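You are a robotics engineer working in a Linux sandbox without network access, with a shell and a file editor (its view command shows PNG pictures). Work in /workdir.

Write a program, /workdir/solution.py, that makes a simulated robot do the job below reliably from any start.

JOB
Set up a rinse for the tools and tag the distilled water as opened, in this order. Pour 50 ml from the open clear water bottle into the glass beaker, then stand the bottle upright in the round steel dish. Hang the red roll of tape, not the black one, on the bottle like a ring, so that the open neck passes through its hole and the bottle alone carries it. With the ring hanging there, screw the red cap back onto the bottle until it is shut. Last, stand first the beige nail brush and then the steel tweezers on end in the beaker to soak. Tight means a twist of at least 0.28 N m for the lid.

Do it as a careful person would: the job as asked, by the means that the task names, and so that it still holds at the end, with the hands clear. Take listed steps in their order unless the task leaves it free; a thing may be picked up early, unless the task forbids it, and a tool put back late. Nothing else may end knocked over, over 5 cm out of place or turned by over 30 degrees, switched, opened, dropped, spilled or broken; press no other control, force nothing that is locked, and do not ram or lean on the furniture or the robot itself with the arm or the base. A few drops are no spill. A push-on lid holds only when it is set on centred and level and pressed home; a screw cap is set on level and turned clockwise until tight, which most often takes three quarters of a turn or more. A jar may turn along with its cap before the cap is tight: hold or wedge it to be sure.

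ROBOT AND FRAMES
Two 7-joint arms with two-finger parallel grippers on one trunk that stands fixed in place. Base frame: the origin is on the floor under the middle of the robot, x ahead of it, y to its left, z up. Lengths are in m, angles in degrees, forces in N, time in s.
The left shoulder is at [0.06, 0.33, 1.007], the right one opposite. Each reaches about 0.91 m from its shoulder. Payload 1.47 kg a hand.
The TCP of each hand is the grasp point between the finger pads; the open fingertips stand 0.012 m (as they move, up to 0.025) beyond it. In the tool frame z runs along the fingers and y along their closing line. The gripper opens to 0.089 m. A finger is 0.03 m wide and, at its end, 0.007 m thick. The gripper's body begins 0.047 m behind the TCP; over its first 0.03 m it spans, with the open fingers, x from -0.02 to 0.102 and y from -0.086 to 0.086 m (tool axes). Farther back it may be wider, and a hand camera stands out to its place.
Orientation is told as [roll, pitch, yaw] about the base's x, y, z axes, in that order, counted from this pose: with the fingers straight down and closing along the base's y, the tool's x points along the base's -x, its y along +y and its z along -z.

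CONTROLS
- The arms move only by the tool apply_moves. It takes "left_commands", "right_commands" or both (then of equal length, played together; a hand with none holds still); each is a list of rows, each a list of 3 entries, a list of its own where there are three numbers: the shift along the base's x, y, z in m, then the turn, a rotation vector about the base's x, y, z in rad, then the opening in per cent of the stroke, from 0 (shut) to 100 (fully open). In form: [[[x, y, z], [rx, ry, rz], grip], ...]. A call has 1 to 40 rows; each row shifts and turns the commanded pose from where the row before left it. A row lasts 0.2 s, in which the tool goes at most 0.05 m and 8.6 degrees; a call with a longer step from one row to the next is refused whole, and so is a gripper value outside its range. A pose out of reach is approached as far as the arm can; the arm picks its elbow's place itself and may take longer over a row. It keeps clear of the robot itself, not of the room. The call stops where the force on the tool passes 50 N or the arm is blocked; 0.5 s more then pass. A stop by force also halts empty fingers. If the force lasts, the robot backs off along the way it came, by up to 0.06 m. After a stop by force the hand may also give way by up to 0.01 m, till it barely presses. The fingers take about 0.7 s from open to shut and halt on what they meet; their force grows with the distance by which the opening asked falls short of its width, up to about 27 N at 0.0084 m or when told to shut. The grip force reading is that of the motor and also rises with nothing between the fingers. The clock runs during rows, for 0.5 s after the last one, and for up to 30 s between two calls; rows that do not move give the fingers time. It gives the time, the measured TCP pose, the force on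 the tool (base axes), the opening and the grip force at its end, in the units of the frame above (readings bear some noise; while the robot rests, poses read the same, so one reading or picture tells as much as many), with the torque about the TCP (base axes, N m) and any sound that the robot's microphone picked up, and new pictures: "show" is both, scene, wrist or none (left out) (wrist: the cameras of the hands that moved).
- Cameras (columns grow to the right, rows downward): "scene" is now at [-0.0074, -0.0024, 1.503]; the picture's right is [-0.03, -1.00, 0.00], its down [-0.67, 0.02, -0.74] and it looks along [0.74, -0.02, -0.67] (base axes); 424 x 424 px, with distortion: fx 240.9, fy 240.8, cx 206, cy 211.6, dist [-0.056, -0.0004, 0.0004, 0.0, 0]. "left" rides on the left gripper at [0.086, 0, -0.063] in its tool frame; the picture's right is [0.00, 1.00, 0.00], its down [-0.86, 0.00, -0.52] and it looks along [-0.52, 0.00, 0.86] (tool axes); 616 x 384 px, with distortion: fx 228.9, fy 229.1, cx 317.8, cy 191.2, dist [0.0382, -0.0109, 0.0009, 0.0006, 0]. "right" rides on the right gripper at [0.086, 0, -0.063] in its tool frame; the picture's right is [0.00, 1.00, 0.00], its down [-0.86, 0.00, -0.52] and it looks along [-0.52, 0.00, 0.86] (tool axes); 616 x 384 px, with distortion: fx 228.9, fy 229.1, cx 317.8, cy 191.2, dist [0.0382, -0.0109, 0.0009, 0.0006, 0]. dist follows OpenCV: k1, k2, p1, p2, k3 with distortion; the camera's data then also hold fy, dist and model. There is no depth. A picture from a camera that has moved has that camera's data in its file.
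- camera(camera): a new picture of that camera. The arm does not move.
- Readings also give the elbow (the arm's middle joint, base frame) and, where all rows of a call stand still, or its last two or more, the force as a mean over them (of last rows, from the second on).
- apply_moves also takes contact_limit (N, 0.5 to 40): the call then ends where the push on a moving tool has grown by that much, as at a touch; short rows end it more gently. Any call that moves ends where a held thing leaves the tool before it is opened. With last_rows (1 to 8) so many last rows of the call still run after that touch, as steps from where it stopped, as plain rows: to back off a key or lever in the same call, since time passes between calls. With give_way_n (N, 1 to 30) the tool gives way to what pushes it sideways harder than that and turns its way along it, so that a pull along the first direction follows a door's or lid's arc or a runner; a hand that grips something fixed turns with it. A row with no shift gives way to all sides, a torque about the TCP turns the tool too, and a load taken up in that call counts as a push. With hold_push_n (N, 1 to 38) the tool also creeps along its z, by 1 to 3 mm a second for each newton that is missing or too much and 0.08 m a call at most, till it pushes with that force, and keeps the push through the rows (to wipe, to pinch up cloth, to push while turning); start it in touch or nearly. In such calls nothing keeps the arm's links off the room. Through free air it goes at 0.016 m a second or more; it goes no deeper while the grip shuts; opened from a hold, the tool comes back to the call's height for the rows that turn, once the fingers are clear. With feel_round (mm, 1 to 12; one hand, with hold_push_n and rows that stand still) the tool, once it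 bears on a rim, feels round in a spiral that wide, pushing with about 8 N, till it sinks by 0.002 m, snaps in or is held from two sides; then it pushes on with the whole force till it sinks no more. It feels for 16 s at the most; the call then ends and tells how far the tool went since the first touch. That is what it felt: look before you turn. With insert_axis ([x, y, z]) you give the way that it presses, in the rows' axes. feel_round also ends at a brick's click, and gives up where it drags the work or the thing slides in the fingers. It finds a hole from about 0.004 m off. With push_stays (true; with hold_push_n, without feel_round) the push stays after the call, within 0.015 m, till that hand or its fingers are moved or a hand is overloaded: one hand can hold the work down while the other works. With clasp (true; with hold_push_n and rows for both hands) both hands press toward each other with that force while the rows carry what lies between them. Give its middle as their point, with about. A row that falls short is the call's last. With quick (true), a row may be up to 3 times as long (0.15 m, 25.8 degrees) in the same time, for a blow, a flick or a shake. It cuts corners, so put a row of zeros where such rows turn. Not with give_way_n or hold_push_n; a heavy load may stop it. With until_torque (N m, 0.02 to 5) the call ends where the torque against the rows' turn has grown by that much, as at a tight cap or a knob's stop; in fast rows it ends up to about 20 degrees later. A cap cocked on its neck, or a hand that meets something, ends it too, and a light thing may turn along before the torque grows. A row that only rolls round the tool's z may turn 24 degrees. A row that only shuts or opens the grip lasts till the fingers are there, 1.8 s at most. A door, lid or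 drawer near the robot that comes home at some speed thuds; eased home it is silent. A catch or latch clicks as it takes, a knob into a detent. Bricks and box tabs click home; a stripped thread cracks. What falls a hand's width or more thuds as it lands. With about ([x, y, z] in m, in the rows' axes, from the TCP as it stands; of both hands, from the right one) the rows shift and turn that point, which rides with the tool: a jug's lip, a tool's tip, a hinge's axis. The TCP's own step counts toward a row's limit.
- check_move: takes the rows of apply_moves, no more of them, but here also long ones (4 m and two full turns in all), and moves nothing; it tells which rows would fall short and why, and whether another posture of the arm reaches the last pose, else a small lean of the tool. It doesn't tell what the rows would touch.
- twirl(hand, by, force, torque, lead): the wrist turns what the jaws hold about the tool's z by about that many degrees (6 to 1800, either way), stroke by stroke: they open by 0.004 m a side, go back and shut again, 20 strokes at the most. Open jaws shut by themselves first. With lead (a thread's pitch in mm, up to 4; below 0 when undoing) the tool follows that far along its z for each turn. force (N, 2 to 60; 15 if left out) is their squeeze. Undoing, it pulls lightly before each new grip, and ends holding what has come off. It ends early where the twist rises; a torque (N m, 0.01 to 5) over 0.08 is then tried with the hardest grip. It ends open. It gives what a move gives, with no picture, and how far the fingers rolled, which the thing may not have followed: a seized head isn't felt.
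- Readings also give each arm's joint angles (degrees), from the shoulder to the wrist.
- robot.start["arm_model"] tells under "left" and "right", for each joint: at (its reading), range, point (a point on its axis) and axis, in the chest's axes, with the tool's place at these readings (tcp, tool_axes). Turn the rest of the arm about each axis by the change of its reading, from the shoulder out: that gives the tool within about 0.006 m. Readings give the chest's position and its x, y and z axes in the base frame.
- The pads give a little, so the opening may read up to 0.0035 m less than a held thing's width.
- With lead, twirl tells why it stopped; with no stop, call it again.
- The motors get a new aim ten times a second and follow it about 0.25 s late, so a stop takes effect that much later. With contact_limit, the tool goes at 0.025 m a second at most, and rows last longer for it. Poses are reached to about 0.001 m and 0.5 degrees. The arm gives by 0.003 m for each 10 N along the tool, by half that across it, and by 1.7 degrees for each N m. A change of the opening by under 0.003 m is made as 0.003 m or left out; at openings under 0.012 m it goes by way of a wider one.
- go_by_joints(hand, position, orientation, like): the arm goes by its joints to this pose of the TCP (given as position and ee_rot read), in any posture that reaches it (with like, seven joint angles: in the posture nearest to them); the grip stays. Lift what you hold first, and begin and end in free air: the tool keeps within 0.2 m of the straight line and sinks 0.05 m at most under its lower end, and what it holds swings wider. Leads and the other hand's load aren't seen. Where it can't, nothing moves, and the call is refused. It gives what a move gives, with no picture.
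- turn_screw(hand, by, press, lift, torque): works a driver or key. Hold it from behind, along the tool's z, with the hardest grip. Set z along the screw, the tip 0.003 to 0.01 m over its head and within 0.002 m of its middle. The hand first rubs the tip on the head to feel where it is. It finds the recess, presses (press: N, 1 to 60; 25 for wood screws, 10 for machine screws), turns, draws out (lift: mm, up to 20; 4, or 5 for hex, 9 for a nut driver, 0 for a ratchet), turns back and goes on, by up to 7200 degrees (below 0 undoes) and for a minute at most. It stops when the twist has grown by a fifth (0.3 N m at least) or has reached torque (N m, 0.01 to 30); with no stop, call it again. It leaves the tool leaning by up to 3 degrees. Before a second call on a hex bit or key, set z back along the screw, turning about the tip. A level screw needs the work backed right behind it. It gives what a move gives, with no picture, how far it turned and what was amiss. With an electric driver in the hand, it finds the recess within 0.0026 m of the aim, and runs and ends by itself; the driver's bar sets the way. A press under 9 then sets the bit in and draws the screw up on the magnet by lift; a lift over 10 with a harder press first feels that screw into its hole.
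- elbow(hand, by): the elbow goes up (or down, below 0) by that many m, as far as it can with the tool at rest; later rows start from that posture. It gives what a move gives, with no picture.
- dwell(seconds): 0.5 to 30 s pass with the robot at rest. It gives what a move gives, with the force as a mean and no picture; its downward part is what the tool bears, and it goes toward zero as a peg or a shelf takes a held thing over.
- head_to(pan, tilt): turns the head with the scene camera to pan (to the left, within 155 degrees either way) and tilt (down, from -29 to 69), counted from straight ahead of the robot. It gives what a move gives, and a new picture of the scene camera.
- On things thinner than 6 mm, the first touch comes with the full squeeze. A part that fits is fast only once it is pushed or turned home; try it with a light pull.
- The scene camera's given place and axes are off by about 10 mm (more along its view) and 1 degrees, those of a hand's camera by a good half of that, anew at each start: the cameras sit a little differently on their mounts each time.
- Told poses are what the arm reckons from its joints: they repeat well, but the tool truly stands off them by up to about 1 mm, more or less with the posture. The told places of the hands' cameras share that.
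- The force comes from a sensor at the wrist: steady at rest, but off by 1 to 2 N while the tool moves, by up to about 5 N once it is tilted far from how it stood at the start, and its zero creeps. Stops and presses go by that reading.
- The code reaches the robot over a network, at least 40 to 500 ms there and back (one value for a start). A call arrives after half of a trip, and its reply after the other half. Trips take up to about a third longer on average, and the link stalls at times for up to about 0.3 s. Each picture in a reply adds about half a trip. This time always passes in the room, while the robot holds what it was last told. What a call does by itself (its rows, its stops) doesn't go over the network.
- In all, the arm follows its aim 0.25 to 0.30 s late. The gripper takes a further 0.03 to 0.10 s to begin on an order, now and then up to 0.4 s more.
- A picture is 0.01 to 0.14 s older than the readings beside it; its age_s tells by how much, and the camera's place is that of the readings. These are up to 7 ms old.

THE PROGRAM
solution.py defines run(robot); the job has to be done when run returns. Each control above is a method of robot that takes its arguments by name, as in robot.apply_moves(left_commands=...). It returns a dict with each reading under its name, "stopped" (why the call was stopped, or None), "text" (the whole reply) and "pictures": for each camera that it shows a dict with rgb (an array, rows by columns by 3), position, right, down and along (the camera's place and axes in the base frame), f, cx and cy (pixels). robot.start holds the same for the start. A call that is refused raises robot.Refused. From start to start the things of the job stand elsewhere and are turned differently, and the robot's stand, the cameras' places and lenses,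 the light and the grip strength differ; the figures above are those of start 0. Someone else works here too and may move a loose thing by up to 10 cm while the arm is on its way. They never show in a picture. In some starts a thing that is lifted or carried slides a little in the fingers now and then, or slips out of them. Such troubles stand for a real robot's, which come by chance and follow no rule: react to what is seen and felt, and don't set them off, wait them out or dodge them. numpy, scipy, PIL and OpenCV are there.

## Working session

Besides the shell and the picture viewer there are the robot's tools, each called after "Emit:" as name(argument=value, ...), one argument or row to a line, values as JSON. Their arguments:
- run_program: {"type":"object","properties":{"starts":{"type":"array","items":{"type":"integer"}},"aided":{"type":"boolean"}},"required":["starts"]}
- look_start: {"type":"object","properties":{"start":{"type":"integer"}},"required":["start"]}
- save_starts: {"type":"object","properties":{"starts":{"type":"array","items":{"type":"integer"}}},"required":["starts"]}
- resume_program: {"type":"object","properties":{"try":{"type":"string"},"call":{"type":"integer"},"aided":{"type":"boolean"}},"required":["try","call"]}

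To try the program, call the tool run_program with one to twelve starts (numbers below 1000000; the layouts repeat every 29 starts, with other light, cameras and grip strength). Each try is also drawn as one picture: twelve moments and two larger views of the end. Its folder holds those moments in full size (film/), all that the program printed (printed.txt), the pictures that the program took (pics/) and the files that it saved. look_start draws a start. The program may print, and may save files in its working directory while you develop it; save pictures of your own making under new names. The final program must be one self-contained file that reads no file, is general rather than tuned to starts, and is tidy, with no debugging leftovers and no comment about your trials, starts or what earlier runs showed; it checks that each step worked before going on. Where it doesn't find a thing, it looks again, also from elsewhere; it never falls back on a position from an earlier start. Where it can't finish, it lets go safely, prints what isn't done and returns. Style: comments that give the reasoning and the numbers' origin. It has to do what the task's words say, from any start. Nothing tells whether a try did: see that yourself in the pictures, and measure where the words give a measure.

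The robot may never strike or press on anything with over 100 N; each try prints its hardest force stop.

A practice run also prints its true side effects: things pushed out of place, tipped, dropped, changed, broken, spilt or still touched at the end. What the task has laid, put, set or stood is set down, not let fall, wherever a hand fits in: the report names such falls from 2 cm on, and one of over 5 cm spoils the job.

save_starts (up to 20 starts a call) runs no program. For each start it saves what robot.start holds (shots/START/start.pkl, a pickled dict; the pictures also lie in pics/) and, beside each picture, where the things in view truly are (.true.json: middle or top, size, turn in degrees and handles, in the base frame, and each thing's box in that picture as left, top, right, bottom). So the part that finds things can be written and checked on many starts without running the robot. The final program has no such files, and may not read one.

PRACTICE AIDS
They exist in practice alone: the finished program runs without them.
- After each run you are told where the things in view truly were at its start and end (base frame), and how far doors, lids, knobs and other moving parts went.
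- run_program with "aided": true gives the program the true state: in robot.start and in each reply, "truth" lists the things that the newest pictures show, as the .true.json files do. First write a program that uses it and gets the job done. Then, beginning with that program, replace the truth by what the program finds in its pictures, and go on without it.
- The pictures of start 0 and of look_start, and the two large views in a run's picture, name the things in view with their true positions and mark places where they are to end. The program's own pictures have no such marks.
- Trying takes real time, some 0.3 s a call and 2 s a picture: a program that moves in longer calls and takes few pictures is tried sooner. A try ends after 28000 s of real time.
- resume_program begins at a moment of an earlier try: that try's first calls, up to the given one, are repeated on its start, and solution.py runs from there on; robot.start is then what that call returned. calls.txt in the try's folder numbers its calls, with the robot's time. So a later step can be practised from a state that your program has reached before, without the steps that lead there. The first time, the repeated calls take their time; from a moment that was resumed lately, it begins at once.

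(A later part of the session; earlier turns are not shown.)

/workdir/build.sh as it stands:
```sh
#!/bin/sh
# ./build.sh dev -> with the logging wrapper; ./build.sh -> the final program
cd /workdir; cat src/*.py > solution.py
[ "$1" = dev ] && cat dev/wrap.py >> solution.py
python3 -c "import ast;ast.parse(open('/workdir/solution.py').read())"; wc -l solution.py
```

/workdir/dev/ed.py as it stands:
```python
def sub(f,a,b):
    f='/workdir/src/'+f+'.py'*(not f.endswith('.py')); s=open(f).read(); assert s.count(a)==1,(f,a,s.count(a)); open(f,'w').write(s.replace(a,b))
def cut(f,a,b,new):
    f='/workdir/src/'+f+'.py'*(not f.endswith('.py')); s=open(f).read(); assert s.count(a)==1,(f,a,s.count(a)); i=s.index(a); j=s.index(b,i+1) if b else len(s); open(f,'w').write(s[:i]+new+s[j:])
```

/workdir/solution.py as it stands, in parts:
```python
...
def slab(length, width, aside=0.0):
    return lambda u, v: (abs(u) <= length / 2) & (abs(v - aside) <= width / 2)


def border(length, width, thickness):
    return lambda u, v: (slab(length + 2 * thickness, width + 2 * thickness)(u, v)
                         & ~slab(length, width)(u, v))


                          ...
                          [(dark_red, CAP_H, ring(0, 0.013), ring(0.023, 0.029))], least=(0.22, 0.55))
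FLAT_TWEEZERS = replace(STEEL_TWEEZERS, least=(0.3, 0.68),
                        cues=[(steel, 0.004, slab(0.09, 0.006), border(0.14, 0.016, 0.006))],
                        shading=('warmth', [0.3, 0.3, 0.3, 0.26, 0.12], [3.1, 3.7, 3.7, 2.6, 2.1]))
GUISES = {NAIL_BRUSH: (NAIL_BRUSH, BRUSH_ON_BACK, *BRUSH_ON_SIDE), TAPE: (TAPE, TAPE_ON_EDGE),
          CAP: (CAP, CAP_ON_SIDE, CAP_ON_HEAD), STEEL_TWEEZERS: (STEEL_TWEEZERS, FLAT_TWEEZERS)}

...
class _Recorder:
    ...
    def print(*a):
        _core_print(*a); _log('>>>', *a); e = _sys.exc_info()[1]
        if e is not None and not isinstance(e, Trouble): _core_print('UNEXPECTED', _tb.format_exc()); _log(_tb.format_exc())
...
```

View /workdir/v/a.png

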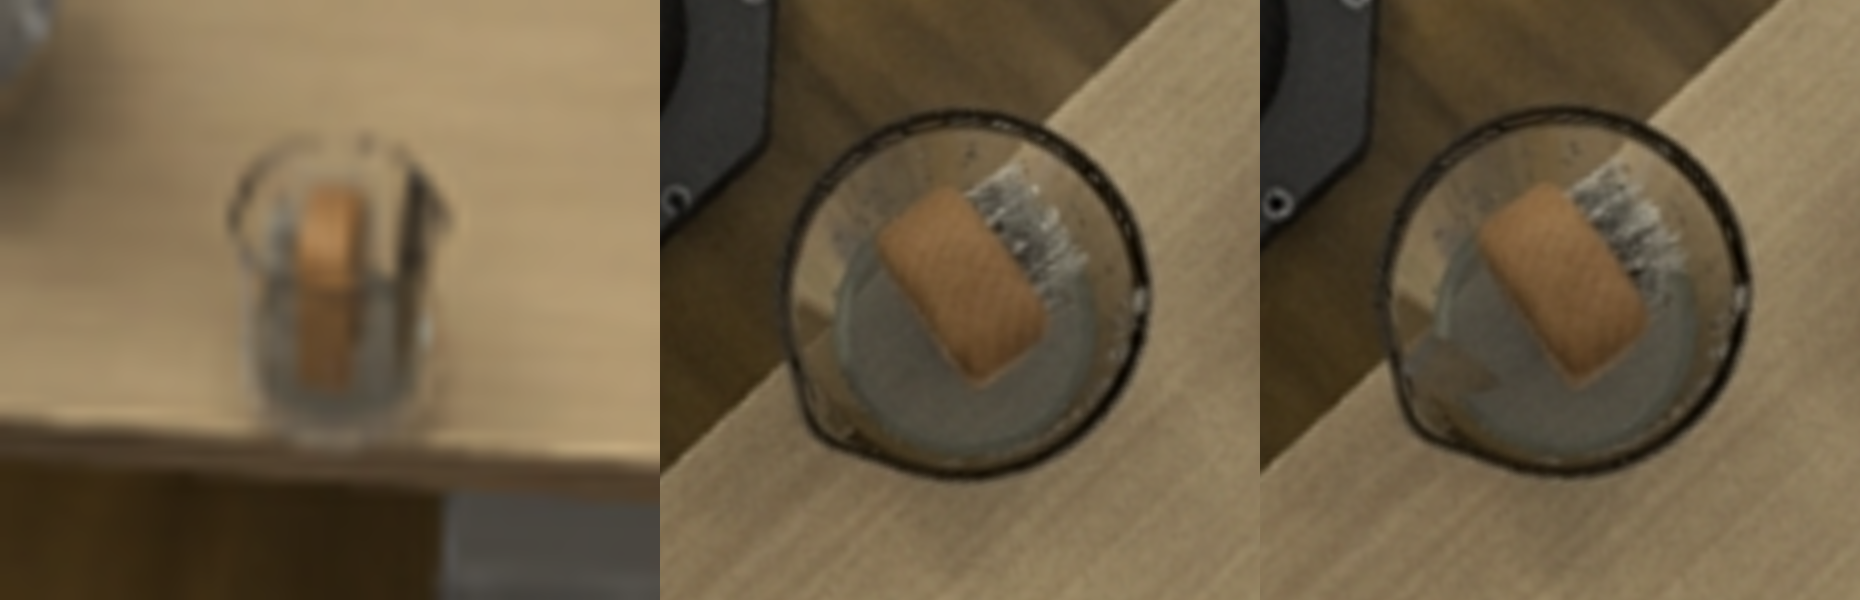

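```bash
cd /workdir; export OMP_NUM_THREADS=1 OPENBLAS_NUM_THREADS=1; ./build.sh dev; awk 'length>108 {print FILENAME": "FNR": "length}' src/*.py; cd dev; (N=1 python3 smoke.py 032_start356 | tail -8 & N=2 python3 smoke.py 032_start358 | tail -12; wait)
```

```text
2560 solution.py
src/c_find.py: 215: 111
poured 49 ml
  differs 171 soak_tweezers/soak/take/reach_for/close_in/move [-3.1  0.7  0. ] [0. 0. 0.]
  differs 173 soak_tweezers/soak/take/reach_for/close_in/touch [-2.2  1.8  0. ] [0. 0. 1.]
  differs 178 soak_tweezers/soak/go/move [ 1.9 -0.3 -0.1] [ 0.5  0.7 -0.8]
  differs 180 soak_tweezers/soak/move [ 1.9 -0.3  2. ] [0.2 1.  0. ]
  differs 182 soak_tweezers/soak/touch [ 1.9 -0.3  2. ] [0.2 1.  0. ]
done
poured 51 ml
hang the red tape on the bottle: the red tape slipped out of the fingers
  differs 223 soak_tweezers/soak/take/reach_for/close_in/move [-2.4 -2.6  0. ] [ 0. -0.  1.]
  differs 225 soak_tweezers/soak/take/reach_for/close_in/touch [-2.2 -1.6  0. ] [-0. -0.  1.]
  differs 230 soak_tweezers/soak/go/move [ 1.7 -1.  -0.1] [ 0.3  0.7 -0.8]
  differs 232 soak_tweezers/soak/move [ 1.7 -1.   2. ] [ 0.5  0.9 -0. ]
stand the tweezers in the beaker: the tweezers slipped out of the fingers
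  differs 238 soak_tweezers/soak/take/reach_for/close_in/where/watch/go/move [126.9 -58.7   0. ] [ 0.  0. 30.]
diverged at 239/432: check_move
```

```bash
cd /workdir/dev; cat > e1.py <<'E'
from ed import *
cut('c_find',"FLAT_TWEEZERS = replace(","GUISES = {","""FLAT_TWEEZERS = replace(
    STEEL_TWEEZERS, least=(0.3, 0.76),
    cues=[(steel, 0.004, slab(0.09, 0.006), border(0.14, 0.016, 0.006))],
    patterns=[('warmth', [0.3, 0.3, 0.3, 0.26, 0.12], [3.1, 3.7, 3.7, 2.6, 2.1], [0] * 5)])
""")
E
PYTHONPATH=. python3 e1.py; cd ..; ./build.sh dev; python3 -c "
import importlib.util,sys
spec=importlib.util.spec_from_file_location('sol','/workdir/solution.py'); sol=importlib.util.module_from_spec(spec); sys.modules['sol']=sol; spec.loader.exec_module(sol); print(sol.FLAT_TWEEZERS.patterns)"
```

```text
2561 solution.py
[('warmth', [0.3, 0.3, 0.3, 0.26, 0.12], [3.1, 3.7, 3.7, 2.6, 2.1], [0, 0, 0, 0, 0])]
```

Emit:
run_program(
  starts=[358,364,365,366,367,368,369,370,371,372,373,374],
)

```text
start 358: the program ran to its end; ended at 456 s after 236 calls; force stops 0; side effects: none; picture: runs/033_start358/film.png
truly, at the start (base frame, m): distilled water bottle middle [0.645, -0.04, 0.871], turned -133.0 degrees; lab beaker middle [0.686, -0.255, 0.797], turned 112.0 degrees; parts dish top [0.615, 0.17, 0.764], turned -90.0 degrees; insulating tape middle [0.513, 0.524, 0.759], turned -163.0 degrees; nail brush middle [0.501, -0.362, 0.767], turned 159.0 degrees; beaker top [0.685, -0.253, 0.754], turned 112.0 degrees; tweezers middle [0.483, -0.114, 0.754], turned -100.0 degrees
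truly, at the end (base frame, m): distilled water bottle middle [0.616, 0.173, 0.885], turned -135.0 degrees; lab beaker middle [0.686, -0.254, 0.797], turned 113.0 degrees; parts dish top [0.615, 0.17, 0.764], turned -90.0 degrees; insulating tape middle [0.616, 0.173, 0.975], turned -165.0 degrees; nail brush middle [0.688, -0.247, 0.801], turned -124.0 degrees; beaker top [0.685, -0.253, 0.754], turned 113.0 degrees; tweezers middle [0.675, -0.268, 0.814], turned -120.0 degrees; lid middle [0.616, 0.173, 1.0], turned 166.0 degrees; insulating tape middle [0.575, 0.41, 0.759], turned -90.0 degrees; soldering iron middle [0.773, 0.372, 0.788], turned -90.0 degrees; rechargeable battery middle [0.748, -0.456, 0.757], turned -81.0 degrees; rechargeable battery middle [0.741, -0.534, 0.757], turned -76.0 degrees; rechargeable battery middle [0.762, -0.495, 0.757], turned -98.0 degrees; iron stand middle [0.772, 0.367, 0.773], turned -90.0 degrees; rechargeable battery middle [0.756, -0.573, 0.757], turned -101.0 degrees; tester bay spring middle [0.766, -0.24, 0.784], slid to -0.0 (shut 0.0, open 0.004)
truly, parts that move: soldering station switch turns from 0 (shut) to 44 (open) degrees: -0 at the start, -0 to -0 on the way, -0 at the end; temperature dial turns from 0 (shut) to 270 (open) degrees: 0 at the start, 0 to 0 on the way, 0 at the end; copy socket jaw slides from 0 (shut) to 5 (open) mm: 0 at the start, 0 to 0 on the way, 0 at the end; copy socket lever turns from 0 (shut) to 80 (open) degrees: 0 at the start, 0 to 0 on the way, 0 at the end; write button slides from 0 (shut) to 3 (open) mm: -0 at the start, -0 to -0 on the way, -0 at the end; fume fan switch turns from 0 (shut) to 44 (open) degrees: -0 at the start, -0 to -0 on the way, -0 at the end; tester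 dial turns from 0 (shut) to 180 (open) degrees: 0 at the start, 0 to 0 on the way, 0 at the end; second charger bay spring slides from 0 (shut) to 4 (open) mm: -0 at the start, -0 to -0 on the way, -0 at the end
poured 51 ml
stand the nail brush in the beaker: lost sight of the nail brush
done

start 364: the program ran to its end; ended at 564 s after 269 calls; force stops 0; side effects: none; picture: runs/033_start364/film.png
truly, at the start (base frame, m): distilled water bottle middle [0.629, -0.031, 0.871], turned 123.0 degrees; lab beaker middle [0.693, -0.254, 0.797], turned -67.0 degrees; parts dish top [0.665, 0.22, 0.764], turned -90.0 degrees; insulating tape middle [0.61, 0.558, 0.759], turned 15.0 degrees; nail brush middle [0.62, -0.457, 0.767], turned 40.0 degrees; beaker top [0.694, -0.255, 0.754], turned -67.0 degrees; tweezers middle [0.529, -0.26, 0.754], turned 88.0 degrees
truly, at the end (base frame, m): distilled water bottle middle [0.665, 0.223, 0.885], turned 135.0 degrees; lab beaker middle [0.672, -0.285, 0.797], turned -78.0 degrees; parts dish top [0.665, 0.22, 0.764], turned -90.0 degrees; insulating tape middle [0.667, 0.222, 0.975], turned 17.0 degrees; nail brush middle [0.671, -0.29, 0.801], turned 23.0 degrees; beaker top [0.673, -0.286, 0.754], turned -78.0 degrees; tweezers middle [0.671, -0.265, 0.814], turned 59.0 degrees; lid middle [0.665, 0.223, 1.0], turned 166.0 degrees; insulating tape middle [0.625, 0.46, 0.759], turned -90.0 degrees; soldering iron middle [0.823, 0.422, 0.788], turned -90.0 degrees; steel parts dish middle [0.665, 0.22, 0.771], turned -90.0 degrees; rechargeable battery middle [0.791, -0.484, 0.757], turned -76.0 degrees; rechargeable battery middle [0.798, -0.406, 0.757], turned -81.0 degrees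; rechargeable battery middle [0.812, -0.445, 0.757], turned -98.0 degrees; iron stand middle [0.822, 0.417, 0.773], turned -90.0 degrees; rechargeable battery middle [0.806, -0.523, 0.757], turned -101.0 degrees
truly, parts that move: soldering station switch turns from 0 (shut) to 44 (open) degrees: -0 at the start, -0 to -0 on the way, -0 at the end; copy socket jaw slides from 0 (shut) to 5 (open) mm: 0 at the start, 0 to 0 on the way, 0 at the end; tester dial turns from 0 (shut) to 180 (open) degrees: 0 at the start, 0 to 0 on the way, 0 at the end; tester bay spring slides from 0 (shut) to 4 (open) mm: -0 at the start, -0 to -0 on the way, -0 at the end; check button slides from 0 (shut) to 3 (open) mm: -0 at the start, -0 to -0 on the way, -0 at the end; copy socket lever turns from 0 (shut) to 80 (open) degrees: 0 at the start, 0 to 0 on the way, 0 at the end; write button slides from 0 (shut) to 3 (open) mm: -0 at the start, -0 to -0 on the way, -0 at the end; fume fan switch turns from 0 (shut) to 44 (open) degrees: -0 at the start, -0 to -0 on the way, -0 at the end
poured 51 ml
stand the nail brush in the beaker: the nail brush slipped out of the fingers
stand the nail brush in the beaker: the nail brush did not come down to the floor of the beaker
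stand the nail brush in the beaker: the beaker had been moved
done

start 365: the program ran to its end; ended at 373 s after 208 calls; force stops 0; side effects: none; picture: runs/033_start365/film.png
truly, at the start (base frame, m): distilled water bottle middle [0.602, -0.012, 0.871], turned 60.0 degrees; lab beaker middle [0.718, -0.141, 0.797], turned -84.0 degrees; parts dish top [0.665, 0.22, 0.764], turned -90.0 degrees; insulating tape middle [0.531, 0.355, 0.759], turned -24.0 degrees; nail brush middle [0.739, -0.32, 0.767], turned -20.0 degrees; beaker top [0.718, -0.143, 0.754], turned -84.0 degrees; tweezers middle [0.686, -0.435, 0.754], turned -155.0 degrees
truly, at the end (base frame, m): distilled water bottle middle [0.666, 0.223, 0.885], turned 61.0 degrees; lab beaker middle [0.718, -0.141, 0.797], turned -83.0 degrees; parts dish top [0.665, 0.22, 0.764], turned -90.0 degrees; insulating tape middle [0.667, 0.223, 0.975], turned 1.0 degrees; nail brush middle [0.718, -0.134, 0.801], turned -101.0 degrees; beaker top [0.718, -0.143, 0.754], turned -83.0 degrees; tweezers middle [0.709, -0.154, 0.807], turned -21.0 degrees; lid middle [0.666, 0.223, 1.0], turned 168.0 degrees; insulating tape middle [0.625, 0.46, 0.759], turned -90.0 degrees; soldering iron middle [0.823, 0.422, 0.788], turned -90.0 degrees; steel parts dish middle [0.665, 0.22, 0.771], turned -90.0 degrees; rechargeable battery middle [0.791, -0.484, 0.757], turned -76.0 degrees; rechargeable battery middle [0.798, -0.406, 0.757], turned -81.0 degrees; rechargeable battery middle [0.812, -0.445, 0.757], turned -98.0 degrees; rechargeable battery middle [0.806, -0.523, 0.757], turned -101.0 degrees; iron stand middle [0.822, 0.417, 0.773], turned -90.0 degrees
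truly, parts that move: soldering station switch turns from 0 (shut) to 44 (open) degrees: -0 at the start, -0 to -0 on the way, -0 at the end; copy socket jaw slides from 0 (shut) to 5 (open) mm: 0 at the start, 0 to 0 on the way, 0 at the end; tester dial turns from 0 (shut) to 180 (open) degrees: 0 at the start, 0 to 0 on the way, 0 at the end; tester bay spring slides from 0 (shut) to 4 (open) mm: -0 at the start, -0 to -0 on the way, -0 at the end; copy socket lever turns from 0 (shut) to 80 (open) degrees: 0 at the start, 0 to 0 on the way, 0 at the end; write button slides from 0 (shut) to 3 (open) mm: -0 at the start, -0 to -0 on the way, -0 at the end; check button slides from 0 (shut) to 3 (open) mm: -0 at the start, -0 to -0 on the way, -0 at the end; fume fan switch turns from 0 (shut) to 44 (open) degrees: -0 at the start, -0 to -0 on the way, -0 at the end
poured 48 ml
done

start 366: the program ran to its end; ended at 393 s after 216 calls; force stops 0; side effects: none; picture: runs/033_start366/film.png
truly, at the start (base frame, m): distilled water bottle middle [0.689, 0.099, 0.871], turned 123.0 degrees; lab beaker middle [0.72, -0.1, 0.797], turned -159.0 degrees; parts dish top [0.573, 0.288, 0.764], turned 90.0 degrees; insulating tape middle [0.545, 0.441, 0.759], turned 92.0 degrees; nail brush middle [0.712, -0.308, 0.767], turned -45.0 degrees; beaker top [0.718, -0.1, 0.754], turned -159.0 degrees; tweezers middle [0.564, -0.361, 0.754], turned -67.0 degrees
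truly, at the end (base frame, m): distilled water bottle middle [0.574, 0.295, 0.885], turned 145.0 degrees; lab beaker middle [0.72, -0.1, 0.797], turned -159.0 degrees; parts dish top [0.573, 0.288, 0.764], turned 90.0 degrees; insulating tape middle [0.574, 0.295, 0.975], turned 25.0 degrees; nail brush middle [0.721, -0.095, 0.801], turned -126.0 degrees; beaker top [0.718, -0.1, 0.754], turned -159.0 degrees; tweezers middle [0.705, -0.122, 0.814], turned 60.0 degrees; lid middle [0.574, 0.295, 1.0], turned 170.0 degrees; insulating tape middle [0.625, 0.46, 0.759], turned -90.0 degrees; steel parts dish middle [0.573, 0.288, 0.771], turned 90.0 degrees; soldering iron middle [0.823, 0.422, 0.788], turned -90.0 degrees; rechargeable battery middle [0.791, -0.484, 0.757], turned -76.0 degrees; rechargeable battery middle [0.798, -0.406, 0.757], turned -81.0 degrees; rechargeable battery middle [0.812, -0.445, 0.757], turned -98.0 degrees; rechargeable battery middle [0.806, -0.523, 0.757], turned -101.0 degrees; iron stand middle [0.822, 0.417, 0.773], turned -90.0 degrees
truly, parts that move: soldering station switch turns from 0 (shut) to 44 (open) degrees: -0 at the start, -0 to -0 on the way, -0 at the end; copy socket jaw slides from 0 (shut) to 5 (open) mm: 0 at the start, 0 to 0 on the way, 0 at the end; tester dial turns from 0 (shut) to 180 (open) degrees: 0 at the start, 0 to 0 on the way, 0 at the end; tester bay spring slides from 0 (shut) to 4 (open) mm: -0 at the start, -0 to -0 on the way, -0 at the end; eraser timer dial turns from 0 (shut) to 270 (open) degrees: 0 at the start, 0 to 0 on the way, 0 at the end; check button slides from 0 (shut) to 3 (open) mm: -0 at the start, -0 to -0 on the way, -0 at the end; copy socket lever turns from 0 (shut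) to 80 (open) degrees: 0 at the start, 0 to 0 on the way, 0 at the end; write button slides from 0 (shut) to 3 (open) mm: -0 at the start, -0 to -0 on the way, -0 at the end
poured 49 ml
done

start 367: the program ran to its end; ended at 431 s after 242 calls; force stops 0; side effects: beaker tipped; spilled 53 ml or g; beaker was pushed out of place; beaker was dropped, not set down; something was spilt; picture: runs/033_start367/film.png
truly, at the start (base frame, m): distilled water bottle middle [0.596, -0.015, 0.871], turned 170.0 degrees; lab beaker middle [0.63, -0.128, 0.797], turned -119.0 degrees; parts dish top [0.597, 0.279, 0.764], turned -81.0 degrees; insulating tape middle [0.535, 0.482, 0.759], turned 176.0 degrees; nail brush middle [0.728, -0.107, 0.767], turned 116.0 degrees; beaker top [0.629, -0.129, 0.754], turned -119.0 degrees; tweezers middle [0.549, -0.455, 0.754], turned -164.0 degrees
truly, at the end (base frame, m): distilled water bottle middle [0.599, 0.283, 0.885], turned -156.0 degrees; lab beaker middle [0.531, -0.159, 0.784], turned -88.0 degrees; parts dish top [0.597, 0.279, 0.764], turned -81.0 degrees; insulating tape middle [0.599, 0.284, 0.975], turned 145.0 degrees; nail brush middle [0.514, -0.162, 0.775], turned -178.0 degrees; beaker top [0.575, -0.159, 0.784], turned -88.0 degrees; tweezers middle [0.549, -0.455, 0.754], turned -164.0 degrees; lid middle [0.599, 0.283, 1.0], turned 92.0 degrees; insulating tape middle [0.625, 0.46, 0.759], turned -90.0 degrees; steel parts dish middle [0.597, 0.279, 0.771], turned -81.0 degrees; soldering iron middle [0.823, 0.422, 0.788], turned -90.0 degrees; rechargeable battery middle [0.791, -0.484, 0.757], turned -76.0 degrees; rechargeable battery middle [0.798, -0.406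, 0.757], turned -81.0 degrees; rechargeable battery middle [0.812, -0.445, 0.757], turned -98.0 degrees; rechargeable battery middle [0.806, -0.523, 0.757], turned -101.0 degrees; iron stand middle [0.822, 0.417, 0.773], turned -90.0 degrees
truly, parts that move: soldering station switch turns from 0 (shut) to 44 (open) degrees: -0 at the start, -0 to -0 on the way, -0 at the end; copy socket jaw slides from 0 (shut) to 5 (open) mm: 0 at the start, 0 to 0 on the way, 0 at the end; tester dial turns from 0 (shut) to 180 (open) degrees: 0 at the start, 0 to 0 on the way, 0 at the end; tester bay spring slides from 0 (shut) to 4 (open) mm: -0 at the start, -0 to -0 on the way, -0 at the end; write button slides from 0 (shut) to 3 (open) mm: -0 at the start, -0 to -0 on the way, -0 at the end; copy socket lever turns from 0 (shut) to 80 (open) degrees: 0 at the start, 0 to 0 on the way, 0 at the end; check button slides from 0 (shut) to 3 (open) mm: -0 at the start, -0 to -0 on the way, -0 at the end; temperature dial turns from 0 (shut) to 270 (open) degrees: 0 at the start, 0 to 0 on the way, 0 at the end
poured 49 ml
stand the nail brush in the beaker: lost sight of the beaker
stand the nail brush in the beaker: the right hand has no free way to look
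stand the nail brush in the beaker: the right hand has no free way to look
stand the nail brush in the beaker: the right hand has no free way to look
stand the nail brush in the beaker: the right hand has no free way to look
stand the nail brush in the beaker: the right hand has no free way to look
stand the nail brush in the beaker: the right hand has no free way to look
stand the nail brush in the beaker: the right hand has no free way to look
stand the nail brush in the beaker: the right hand has no free way to look
not done: stand the nail brush in the beaker; stand the tweezers in the beaker

start 368: the program ran to its end; ended at 369 s after 202 calls; force stops 0; side effects: none; picture: runs/033_start368/film.png
truly, at the start (base frame, m): distilled water bottle middle [0.711, -0.003, 0.871], turned -83.0 degrees; lab beaker middle [0.597, -0.224, 0.797], turned -101.0 degrees; parts dish top [0.598, 0.303, 0.764], turned 163.0 degrees; insulating tape middle [0.531, 0.513, 0.759], turned 106.0 degrees; nail brush middle [0.719, -0.214, 0.767], turned -109.0 degrees; beaker top [0.597, -0.226, 0.754], turned -101.0 degrees; tweezers middle [0.592, -0.047, 0.754], turned 64.0 degrees
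truly, at the end (base frame, m): distilled water bottle middle [0.601, 0.306, 0.885], turned -59.0 degrees; lab beaker middle [0.597, -0.224, 0.797], turned -101.0 degrees; parts dish top [0.598, 0.303, 0.764], turned 163.0 degrees; insulating tape middle [0.6, 0.307, 0.976], turned 103.0 degrees; nail brush middle [0.595, -0.234, 0.801], turned -81.0 degrees; beaker top [0.597, -0.226, 0.754], turned -101.0 degrees; tweezers middle [0.589, -0.212, 0.813], turned 59.0 degrees; lid middle [0.601, 0.306, 0.999], turned 150.0 degrees; insulating tape middle [0.625, 0.46, 0.759], turned -90.0 degrees; steel parts dish middle [0.598, 0.303, 0.771], turned 163.0 degrees; soldering iron middle [0.823, 0.422, 0.788], turned -90.0 degrees; rechargeable battery middle [0.791, -0.484, 0.757], turned -76.0 degrees; rechargeable battery middle [0.798, -0.406, 0.757], turned -81.0 degrees; rechargeable battery middle [0.812, -0.445, 0.757], turned -98.0 degrees; rechargeable battery middle [0.806, -0.523, 0.757], turned -101.0 degrees; iron stand middle [0.822, 0.417, 0.773], turned -90.0 degrees
truly, parts that move: soldering station switch turns from 0 (shut) to 44 (open) degrees: -0 at the start, -0 to -0 on the way, -0 at the end; copy socket jaw slides from 0 (shut) to 5 (open) mm: 0 at the start, 0 to 0 on the way, 0 at the end; tester dial turns from 0 (shut) to 180 (open) degrees: 0 at the start, 0 to 0 on the way, 0 at the end; tester bay spring slides from 0 (shut) to 4 (open) mm: -0 at the start, -0 to -0 on the way, -0 at the end; write button slides from 0 (shut) to 3 (open) mm: -0 at the start, -0 to -0 on the way, -0 at the end; check button slides from 0 (shut) to 3 (open) mm: -0 at the start, -0 to -0 on the way, -0 at the end; copy socket lever turns from 0 (shut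) to 80 (open) degrees: 0 at the start, 0 to 0 on the way, 0 at the end; eraser timer dial turns from 0 (shut) to 270 (open) degrees: 0 at the start, 0 to 0 on the way, 0 at the end
poured 48 ml
hang the red tape on the bottle: the red tape had been moved
done

start 369: the program ran to its end; ended at 398 s after 221 calls; force stops 0; side effects: none; picture: runs/033_start369/film.png
truly, at the start (base frame, m): distilled water bottle middle [0.667, -0.096, 0.871], turned 61.0 degrees; lab beaker middle [0.623, -0.205, 0.797], turned 74.0 degrees; parts dish top [0.585, 0.286, 0.764], turned 174.0 degrees; insulating tape middle [0.595, 0.568, 0.759], turned 111.0 degrees; nail brush middle [0.486, -0.149, 0.767], turned 147.0 degrees; beaker top [0.624, -0.203, 0.754], turned 74.0 degrees; tweezers middle [0.489, -0.309, 0.754], turned 84.0 degrees; lid middle [0.52, 0.12, 0.761], turned -90.0 degrees
truly, at the end (base frame, m): distilled water bottle middle [0.587, 0.29, 0.885], turned 101.0 degrees; lab beaker middle [0.623, -0.205, 0.797], turned 74.0 degrees; parts dish top [0.585, 0.286, 0.764], turned 174.0 degrees; insulating tape middle [0.588, 0.29, 0.975], turned 131.0 degrees; nail brush middle [0.627, -0.199, 0.801], turned 53.0 degrees; beaker top [0.624, -0.203, 0.754], turned 74.0 degrees; tweezers middle [0.612, -0.226, 0.814], turned 60.0 degrees; lid middle [0.587, 0.29, 1.0], turned 138.0 degrees; insulating tape middle [0.575, 0.46, 0.759], turned -90.0 degrees; steel parts dish middle [0.585, 0.286, 0.771], turned 174.0 degrees; soldering iron middle [0.773, 0.422, 0.788], turned -90.0 degrees; rechargeable battery middle [0.741, -0.484, 0.757], turned -76.0 degrees; rechargeable battery middle [0.748, -0.406, 0.757],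 turned -81.0 degrees; rechargeable battery middle [0.762, -0.445, 0.757], turned -98.0 degrees; iron stand middle [0.772, 0.417, 0.773], turned -90.0 degrees; second charger bay spring middle [0.796, -0.356, 0.784], slid to -0.0 (shut 0.0, open 0.004)
truly, parts that move: soldering station switch turns from 0 (shut) to 44 (open) degrees: -0 at the start, -0 to -0 on the way, -0 at the end; copy socket jaw slides from 0 (shut) to 5 (open) mm: 0 at the start, 0 to 0 on the way, 0 at the end; tester dial turns from 0 (shut) to 180 (open) degrees: 0 at the start, 0 to 0 on the way, 0 at the end; first charger bay spring slides from 0 (shut) to 4 (open) mm: -0 at the start, -0 to -0 on the way, -0 at the end; tester bay spring slides from 0 (shut) to 4 (open) mm: -0 at the start, -0 to -0 on the way, -0 at the end; write button slides from 0 (shut) to 3 (open) mm: -0 at the start, -0 to -0 on the way, -0 at the end; check button slides from 0 (shut) to 3 (open) mm: -0 at the start, -0 to -0 on the way, -0 at the end; copy socket lever turns from 0 (shut) to 80 (open) degrees: 0 at the start, 0 to 0 on the way, 0 at the end
poured 50 ml
done

start 370: the program ran to its end; ended at 428 s after 236 calls; force stops 0; side effects: none; picture: runs/033_start370/film.png
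truly, at the start (base frame, m): distilled water bottle middle [0.485, -0.033, 0.871], turned 68.0 degrees; lab beaker middle [0.545, -0.28, 0.797], turned -51.0 degrees; parts dish top [0.615, 0.17, 0.764], turned -90.0 degrees; insulating tape middle [0.575, 0.309, 0.759], turned -91.0 degrees; nail brush middle [0.535, -0.427, 0.767], turned 109.0 degrees; beaker top [0.546, -0.281, 0.754], turned -51.0 degrees; tweezers middle [0.52, -0.15, 0.754], turned 25.0 degrees; lid middle [0.52, 0.07, 0.761], turned -90.0 degrees
truly, at the end (base frame, m): distilled water bottle middle [0.616, 0.171, 0.885], turned 55.0 degrees; lab beaker middle [0.545, -0.28, 0.797], turned -51.0 degrees; parts dish top [0.615, 0.17, 0.764], turned -90.0 degrees; insulating tape middle [0.616, 0.171, 0.975], turned -155.0 degrees; nail brush middle [0.546, -0.274, 0.801], turned -90.0 degrees; beaker top [0.546, -0.281, 0.754], turned -51.0 degrees; tweezers middle [0.541, -0.306, 0.814], turned 80.0 degrees; lid middle [0.616, 0.171, 1.0], turned 139.0 degrees; insulating tape middle [0.575, 0.41, 0.759], turned -90.0 degrees; soldering iron middle [0.773, 0.372, 0.788], turned -90.0 degrees; rechargeable battery middle [0.748, -0.456, 0.757], turned -81.0 degrees; second charger bay spring middle [0.796, -0.406, 0.784], slid to -0.0 (shut 0.0, open 0.004); rechargeable battery middle [0.741, -0.534, 0.757], turned -76.0 degrees; first charger bay spring middle [0.796, -0.364, 0.784], slid to -0.0 (shut 0.0, open 0.004); rechargeable battery middle [0.762, -0.495, 0.757], turned -98.0 degrees; iron stand middle [0.772, 0.367, 0.773], turned -90.0 degrees
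truly, parts that move: soldering station switch turns from 0 (shut) to 44 (open) degrees: -0 at the start, -0 to -0 on the way, -0 at the end; temperature dial turns from 0 (shut) to 270 (open) degrees: 0 at the start, 0 to 0 on the way, 0 at the end; copy socket lever turns from 0 (shut) to 80 (open) degrees: 0 at the start, 0 to 0 on the way, 0 at the end; copy socket jaw slides from 0 (shut) to 5 (open) mm: 0 at the start, 0 to 0 on the way, 0 at the end; write button slides from 0 (shut) to 3 (open) mm: -0 at the start, -0 to -0 on the way, -0 at the end; tester bay spring slides from 0 (shut) to 4 (open) mm: -0 at the start, -0 to -0 on the way, -0 at the end; fume fan switch turns from 0 (shut) to 44 (open) degrees: -0 at the start, -0 to -0 on the way, -0 at the end; second charger bay spring slides from 0 (shut) to 4 (open) mm: -0 at the start, -0 to -0 on the way, -0 at the end
poured 50 ml
hang the red tape on the bottle: the red tape had been moved
done

start 371: the program ran to its end; ended at 486 s after 219 calls; force stops 0; side effects: none; picture: runs/033_start371/film.png
truly, at the start (base frame, m): distilled water bottle middle [0.693, 0.038, 0.871], turned -25.0 degrees; lab beaker middle [0.549, -0.283, 0.797], turned -80.0 degrees; parts dish top [0.58, 0.284, 0.764], turned 103.0 degrees; insulating tape middle [0.718, 0.366, 0.759], turned -101.0 degrees; nail brush middle [0.657, -0.155, 0.767], turned 68.0 degrees; beaker top [0.549, -0.285, 0.754], turned -80.0 degrees; tweezers middle [0.69, -0.053, 0.754], turned 165.0 degrees
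truly, at the end (base frame, m): distilled water bottle middle [0.584, 0.287, 0.885], turned -6.0 degrees; lab beaker middle [0.548, -0.283, 0.797], turned -79.0 degrees; parts dish top [0.58, 0.284, 0.764], turned 103.0 degrees; insulating tape middle [0.583, 0.287, 0.975], turned -126.0 degrees; nail brush middle [0.55, -0.276, 0.801], turned 78.0 degrees; beaker top [0.549, -0.285, 0.754], turned -79.0 degrees; tweezers middle [0.544, -0.3, 0.814], turned -101.0 degrees; lid middle [0.584, 0.287, 1.0], turned 142.0 degrees; insulating tape middle [0.625, 0.46, 0.759], turned -90.0 degrees; steel parts dish middle [0.58, 0.284, 0.771], turned 103.0 degrees; soldering iron middle [0.823, 0.422, 0.788], turned -90.0 degrees; rechargeable battery middle [0.791, -0.484, 0.757], turned -76.0 degrees; rechargeable battery middle [0.798, -0.406, 0.757], turned -81.0 degrees; rechargeable battery middle [0.812, -0.445, 0.757], turned -98.0 degrees; rechargeable battery middle [0.806, -0.523, 0.757], turned -101.0 degrees; iron stand middle [0.822, 0.417, 0.773], turned -90.0 degrees
truly, parts that move: soldering station switch turns from 0 (shut) to 44 (open) degrees: -0 at the start, -0 to -0 on the way, -0 at the end; copy socket jaw slides from 0 (shut) to 5 (open) mm: 0 at the start, 0 to 0 on the way, 0 at the end; tester dial turns from 0 (shut) to 180 (open) degrees: 0 at the start, 0 to 0 on the way, 0 at the end; tester bay spring slides from 0 (shut) to 4 (open) mm: -0 at the start, -0 to -0 on the way, -0 at the end; check button slides from 0 (shut) to 3 (open) mm: -0 at the start, -0 to -0 on the way, -0 at the end; write button slides from 0 (shut) to 3 (open) mm: -0 at the start, -0 to -0 on the way, -0 at the end; copy socket lever turns from 0 (shut) to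 80 (open) degrees: 0 at the start, 0 to 0 on the way, 0 at the end; eraser timer dial turns from 0 (shut) to 270 (open) degrees: 0 at the start, 0 to 0 on the way, 0 at the end
poured 49 ml
done

start 372: the program ran to its end; ended at 384 s after 221 calls; force stops 0; side effects: none; picture: runs/033_start372/film.png
truly, at the start (base frame, m): distilled water bottle middle [0.509, 0.018, 0.871], turned -104.0 degrees; lab beaker middle [0.54, -0.131, 0.797], turned -73.0 degrees; parts dish top [0.615, 0.22, 0.764], turned -90.0 degrees; insulating tape middle [0.492, 0.37, 0.759], turned -152.0 degrees; nail brush middle [0.645, -0.194, 0.767], turned -45.0 degrees; tweezers middle [0.627, -0.362, 0.754], turned -20.0 degrees
truly, at the end (base frame, m): distilled water bottle middle [0.615, 0.224, 0.885], turned -105.0 degrees; lab beaker middle [0.54, -0.131, 0.797], turned -73.0 degrees; parts dish top [0.615, 0.22, 0.764], turned -90.0 degrees; insulating tape middle [0.615, 0.224, 0.975], turned -75.0 degrees; nail brush middle [0.542, -0.125, 0.801], turned 80.0 degrees; beaker top [0.541, -0.133, 0.754], turned -73.0 degrees; tweezers middle [0.538, -0.149, 0.814], turned -99.0 degrees; lid middle [0.615, 0.224, 1.0], turned 170.0 degrees; insulating tape middle [0.575, 0.46, 0.759], turned -90.0 degrees; soldering iron middle [0.772, 0.422, 0.788], turned -90.0 degrees; rechargeable battery middle [0.741, -0.484, 0.757], turned -76.0 degrees; rechargeable battery middle [0.748, -0.406, 0.757], turned -81.0 degrees; rechargeable battery middle [0.762, -0.445, 0.757], turned -98.0 degrees; iron stand middle [0.772, 0.418, 0.773], turned -90.0 degrees; second charger bay spring middle [0.796, -0.356, 0.784], slid to -0.0 (shut 0.0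, open 0.004); rechargeable battery middle [0.756, -0.523, 0.757], turned -101.0 degrees
truly, parts that move: soldering station switch turns from 0 (shut) to 44 (open) degrees: -0 at the start, -0 to -0 on the way, -0 at the end; copy socket jaw slides from 0 (shut) to 5 (open) mm: 0 at the start, 0 to 0 on the way, 0 at the end; tester dial turns from 0 (shut) to 180 (open) degrees: 0 at the start, 0 to 0 on the way, 0 at the end; tester bay spring slides from 0 (shut) to 4 (open) mm: -0 at the start, -0 to -0 on the way, -0 at the end; copy socket lever turns from 0 (shut) to 80 (open) degrees: 0 at the start, 0 to 0 on the way, 0 at the end; write button slides from 0 (shut) to 3 (open) mm: -0 at the start, -0 to -0 on the way, -0 at the end; fume fan switch turns from 0 (shut) to 44 (open) degrees: -0 at the start, -0 to -0 on the way, -0 at the end; eraser drawer slides from 0 (shut) to 100 (open) mm: 0 at the start, 0 to 0 on the way, 0 at the end
poured 52 ml
done

start 373: the program ran to its end; ended at 536 s after 257 calls; force stops 0; side effects: none; picture: runs/033_start373/film.png
truly, at the start (base frame, m): distilled water bottle middle [0.57, 0.049, 0.871], turned -80.0 degrees; lab beaker middle [0.539, -0.079, 0.797], turned -52.0 degrees; parts dish top [0.615, 0.36, 0.764], turned -88.0 degrees; insulating tape middle [0.529, 0.588, 0.759], turned 1.0 degrees; nail brush middle [0.699, -0.252, 0.767], turned -38.0 degrees; tweezers middle [0.552, -0.341, 0.754], turned 31.0 degrees
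truly, at the end (base frame, m): distilled water bottle middle [0.616, 0.367, 0.885], turned -67.0 degrees; lab beaker middle [0.539, -0.079, 0.797], turned -52.0 degrees; parts dish top [0.615, 0.36, 0.764], turned -88.0 degrees; insulating tape middle [0.616, 0.367, 0.975], turned -7.0 degrees; nail brush middle [0.542, -0.071, 0.801], turned -101.0 degrees; beaker top [0.54, -0.08, 0.754], turned -52.0 degrees; tweezers middle [0.521, -0.089, 0.81], turned -50.0 degrees; lid middle [0.616, 0.367, 1.0], turned 157.0 degrees; steel parts dish middle [0.615, 0.36, 0.771], turned -88.0 degrees; insulating tape middle [0.625, 0.51, 0.759], turned -90.0 degrees; soldering iron middle [0.823, 0.472, 0.788], turned -90.0 degrees; rechargeable battery middle [0.791, -0.434, 0.757], turned -76.0 degrees; rechargeable battery middle [0.806, -0.473, 0.757], turned -101.0 degrees; rechargeable battery middle [0.798, -0.356, 0.757], turned -81.0 degrees; rechargeable battery middle [0.812, -0.395, 0.757], turned -98.0 degrees; iron stand middle [0.822, 0.467, 0.773], turned -90.0 degrees
truly, parts that move: tester bay spring slides from 0 (shut) to 4 (open) mm: -0 at the start, -0 to -0 on the way, -0 at the end; tester dial turns from 0 (shut) to 180 (open) degrees: 0 at the start, 0 to 0 on the way, 0 at the end; copy socket jaw slides from 0 (shut) to 5 (open) mm: 0 at the start, 0 to 0 on the way, 0 at the end; check button slides from 0 (shut) to 3 (open) mm: -0 at the start, -0 to -0 on the way, -0 at the end; write button slides from 0 (shut) to 3 (open) mm: -0 at the start, -0 to -0 on the way, -0 at the end; second charger bay spring slides from 0 (shut) to 4 (open) mm: -0 at the start, -0 to -0 on the way, -0 at the end; first charger bay spring slides from 0 (shut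) to 4 (open) mm: -0 at the start, -0 to -0 on the way, -0 at the end; fume fan switch turns from 0 (shut) to 44 (open) degrees: -0 at the start, -0 to -0 on the way, -0 at the end
poured 49 ml
done

start 374: the program ran to its end; ended at 396 s after 203 calls; force stops 0; side effects: none; picture: runs/033_start374/film.png
truly, at the start (base frame, m): distilled water bottle middle [0.584, -0.106, 0.871], turned 11.0 degrees; lab beaker middle [0.765, -0.353, 0.797], turned -99.0 degrees; parts dish top [0.631, 0.218, 0.764], turned 118.0 degrees; insulating tape middle [0.708, 0.514, 0.759], turned -133.0 degrees; nail brush middle [0.722, -0.485, 0.767], turned 88.0 degrees; beaker top [0.765, -0.355, 0.754], turned -99.0 degrees; tweezers middle [0.598, -0.368, 0.754], turned -56.0 degrees
truly, at the end (base frame, m): distilled water bottle middle [0.635, 0.221, 0.885], turned 25.0 degrees; lab beaker middle [0.765, -0.353, 0.797], turned -99.0 degrees; parts dish top [0.631, 0.218, 0.764], turned 118.0 degrees; insulating tape middle [0.635, 0.221, 0.975], turned -124.0 degrees; nail brush middle [0.77, -0.353, 0.801], turned -140.0 degrees; beaker top [0.765, -0.355, 0.754], turned -99.0 degrees; tweezers middle [0.75, -0.366, 0.814], turned -140.0 degrees; lid middle [0.635, 0.221, 1.0], turned 118.0 degrees; insulating tape middle [0.675, 0.41, 0.759], turned -90.0 degrees; steel parts dish middle [0.631, 0.218, 0.771], turned 118.0 degrees; soldering iron middle [0.873, 0.372, 0.788], turned -90.0 degrees; rechargeable battery middle [0.848, -0.456, 0.757], turned -81.0 degrees
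truly, parts that move: copy socket jaw slides from 0 (shut) to 5 (open) mm: 0 at the start, 0 to 0 on the way, 0 at the end; tester bay spring slides from 0 (shut) to 4 (open) mm: -0 at the start, -0 to -0 on the way, -0 at the end; copy socket lever turns from 0 (shut) to 80 (open) degrees: 0 at the start, 0 to 0 on the way, 0 at the end; tester dial turns from 0 (shut) to 180 (open) degrees: 0 at the start, 0 to 0 on the way, 0 at the end; write button slides from 0 (shut) to 3 (open) mm: -0 at the start, -0 to -0 on the way, -0 at the end; first charger bay spring slides from 0 (shut) to 4 (open) mm: -0 at the start, -0 to -0 on the way, -0 at the end; second charger bay spring slides from 0 (shut) to 4 (open) mm: -0 at the start, -0 to -0 on the way, -0 at the end; check button slides from 0 (shut) to 3 (open) mm: -0 at the start, -0 to -0 on the way, -0 at the end
poured 49 ml
done
```

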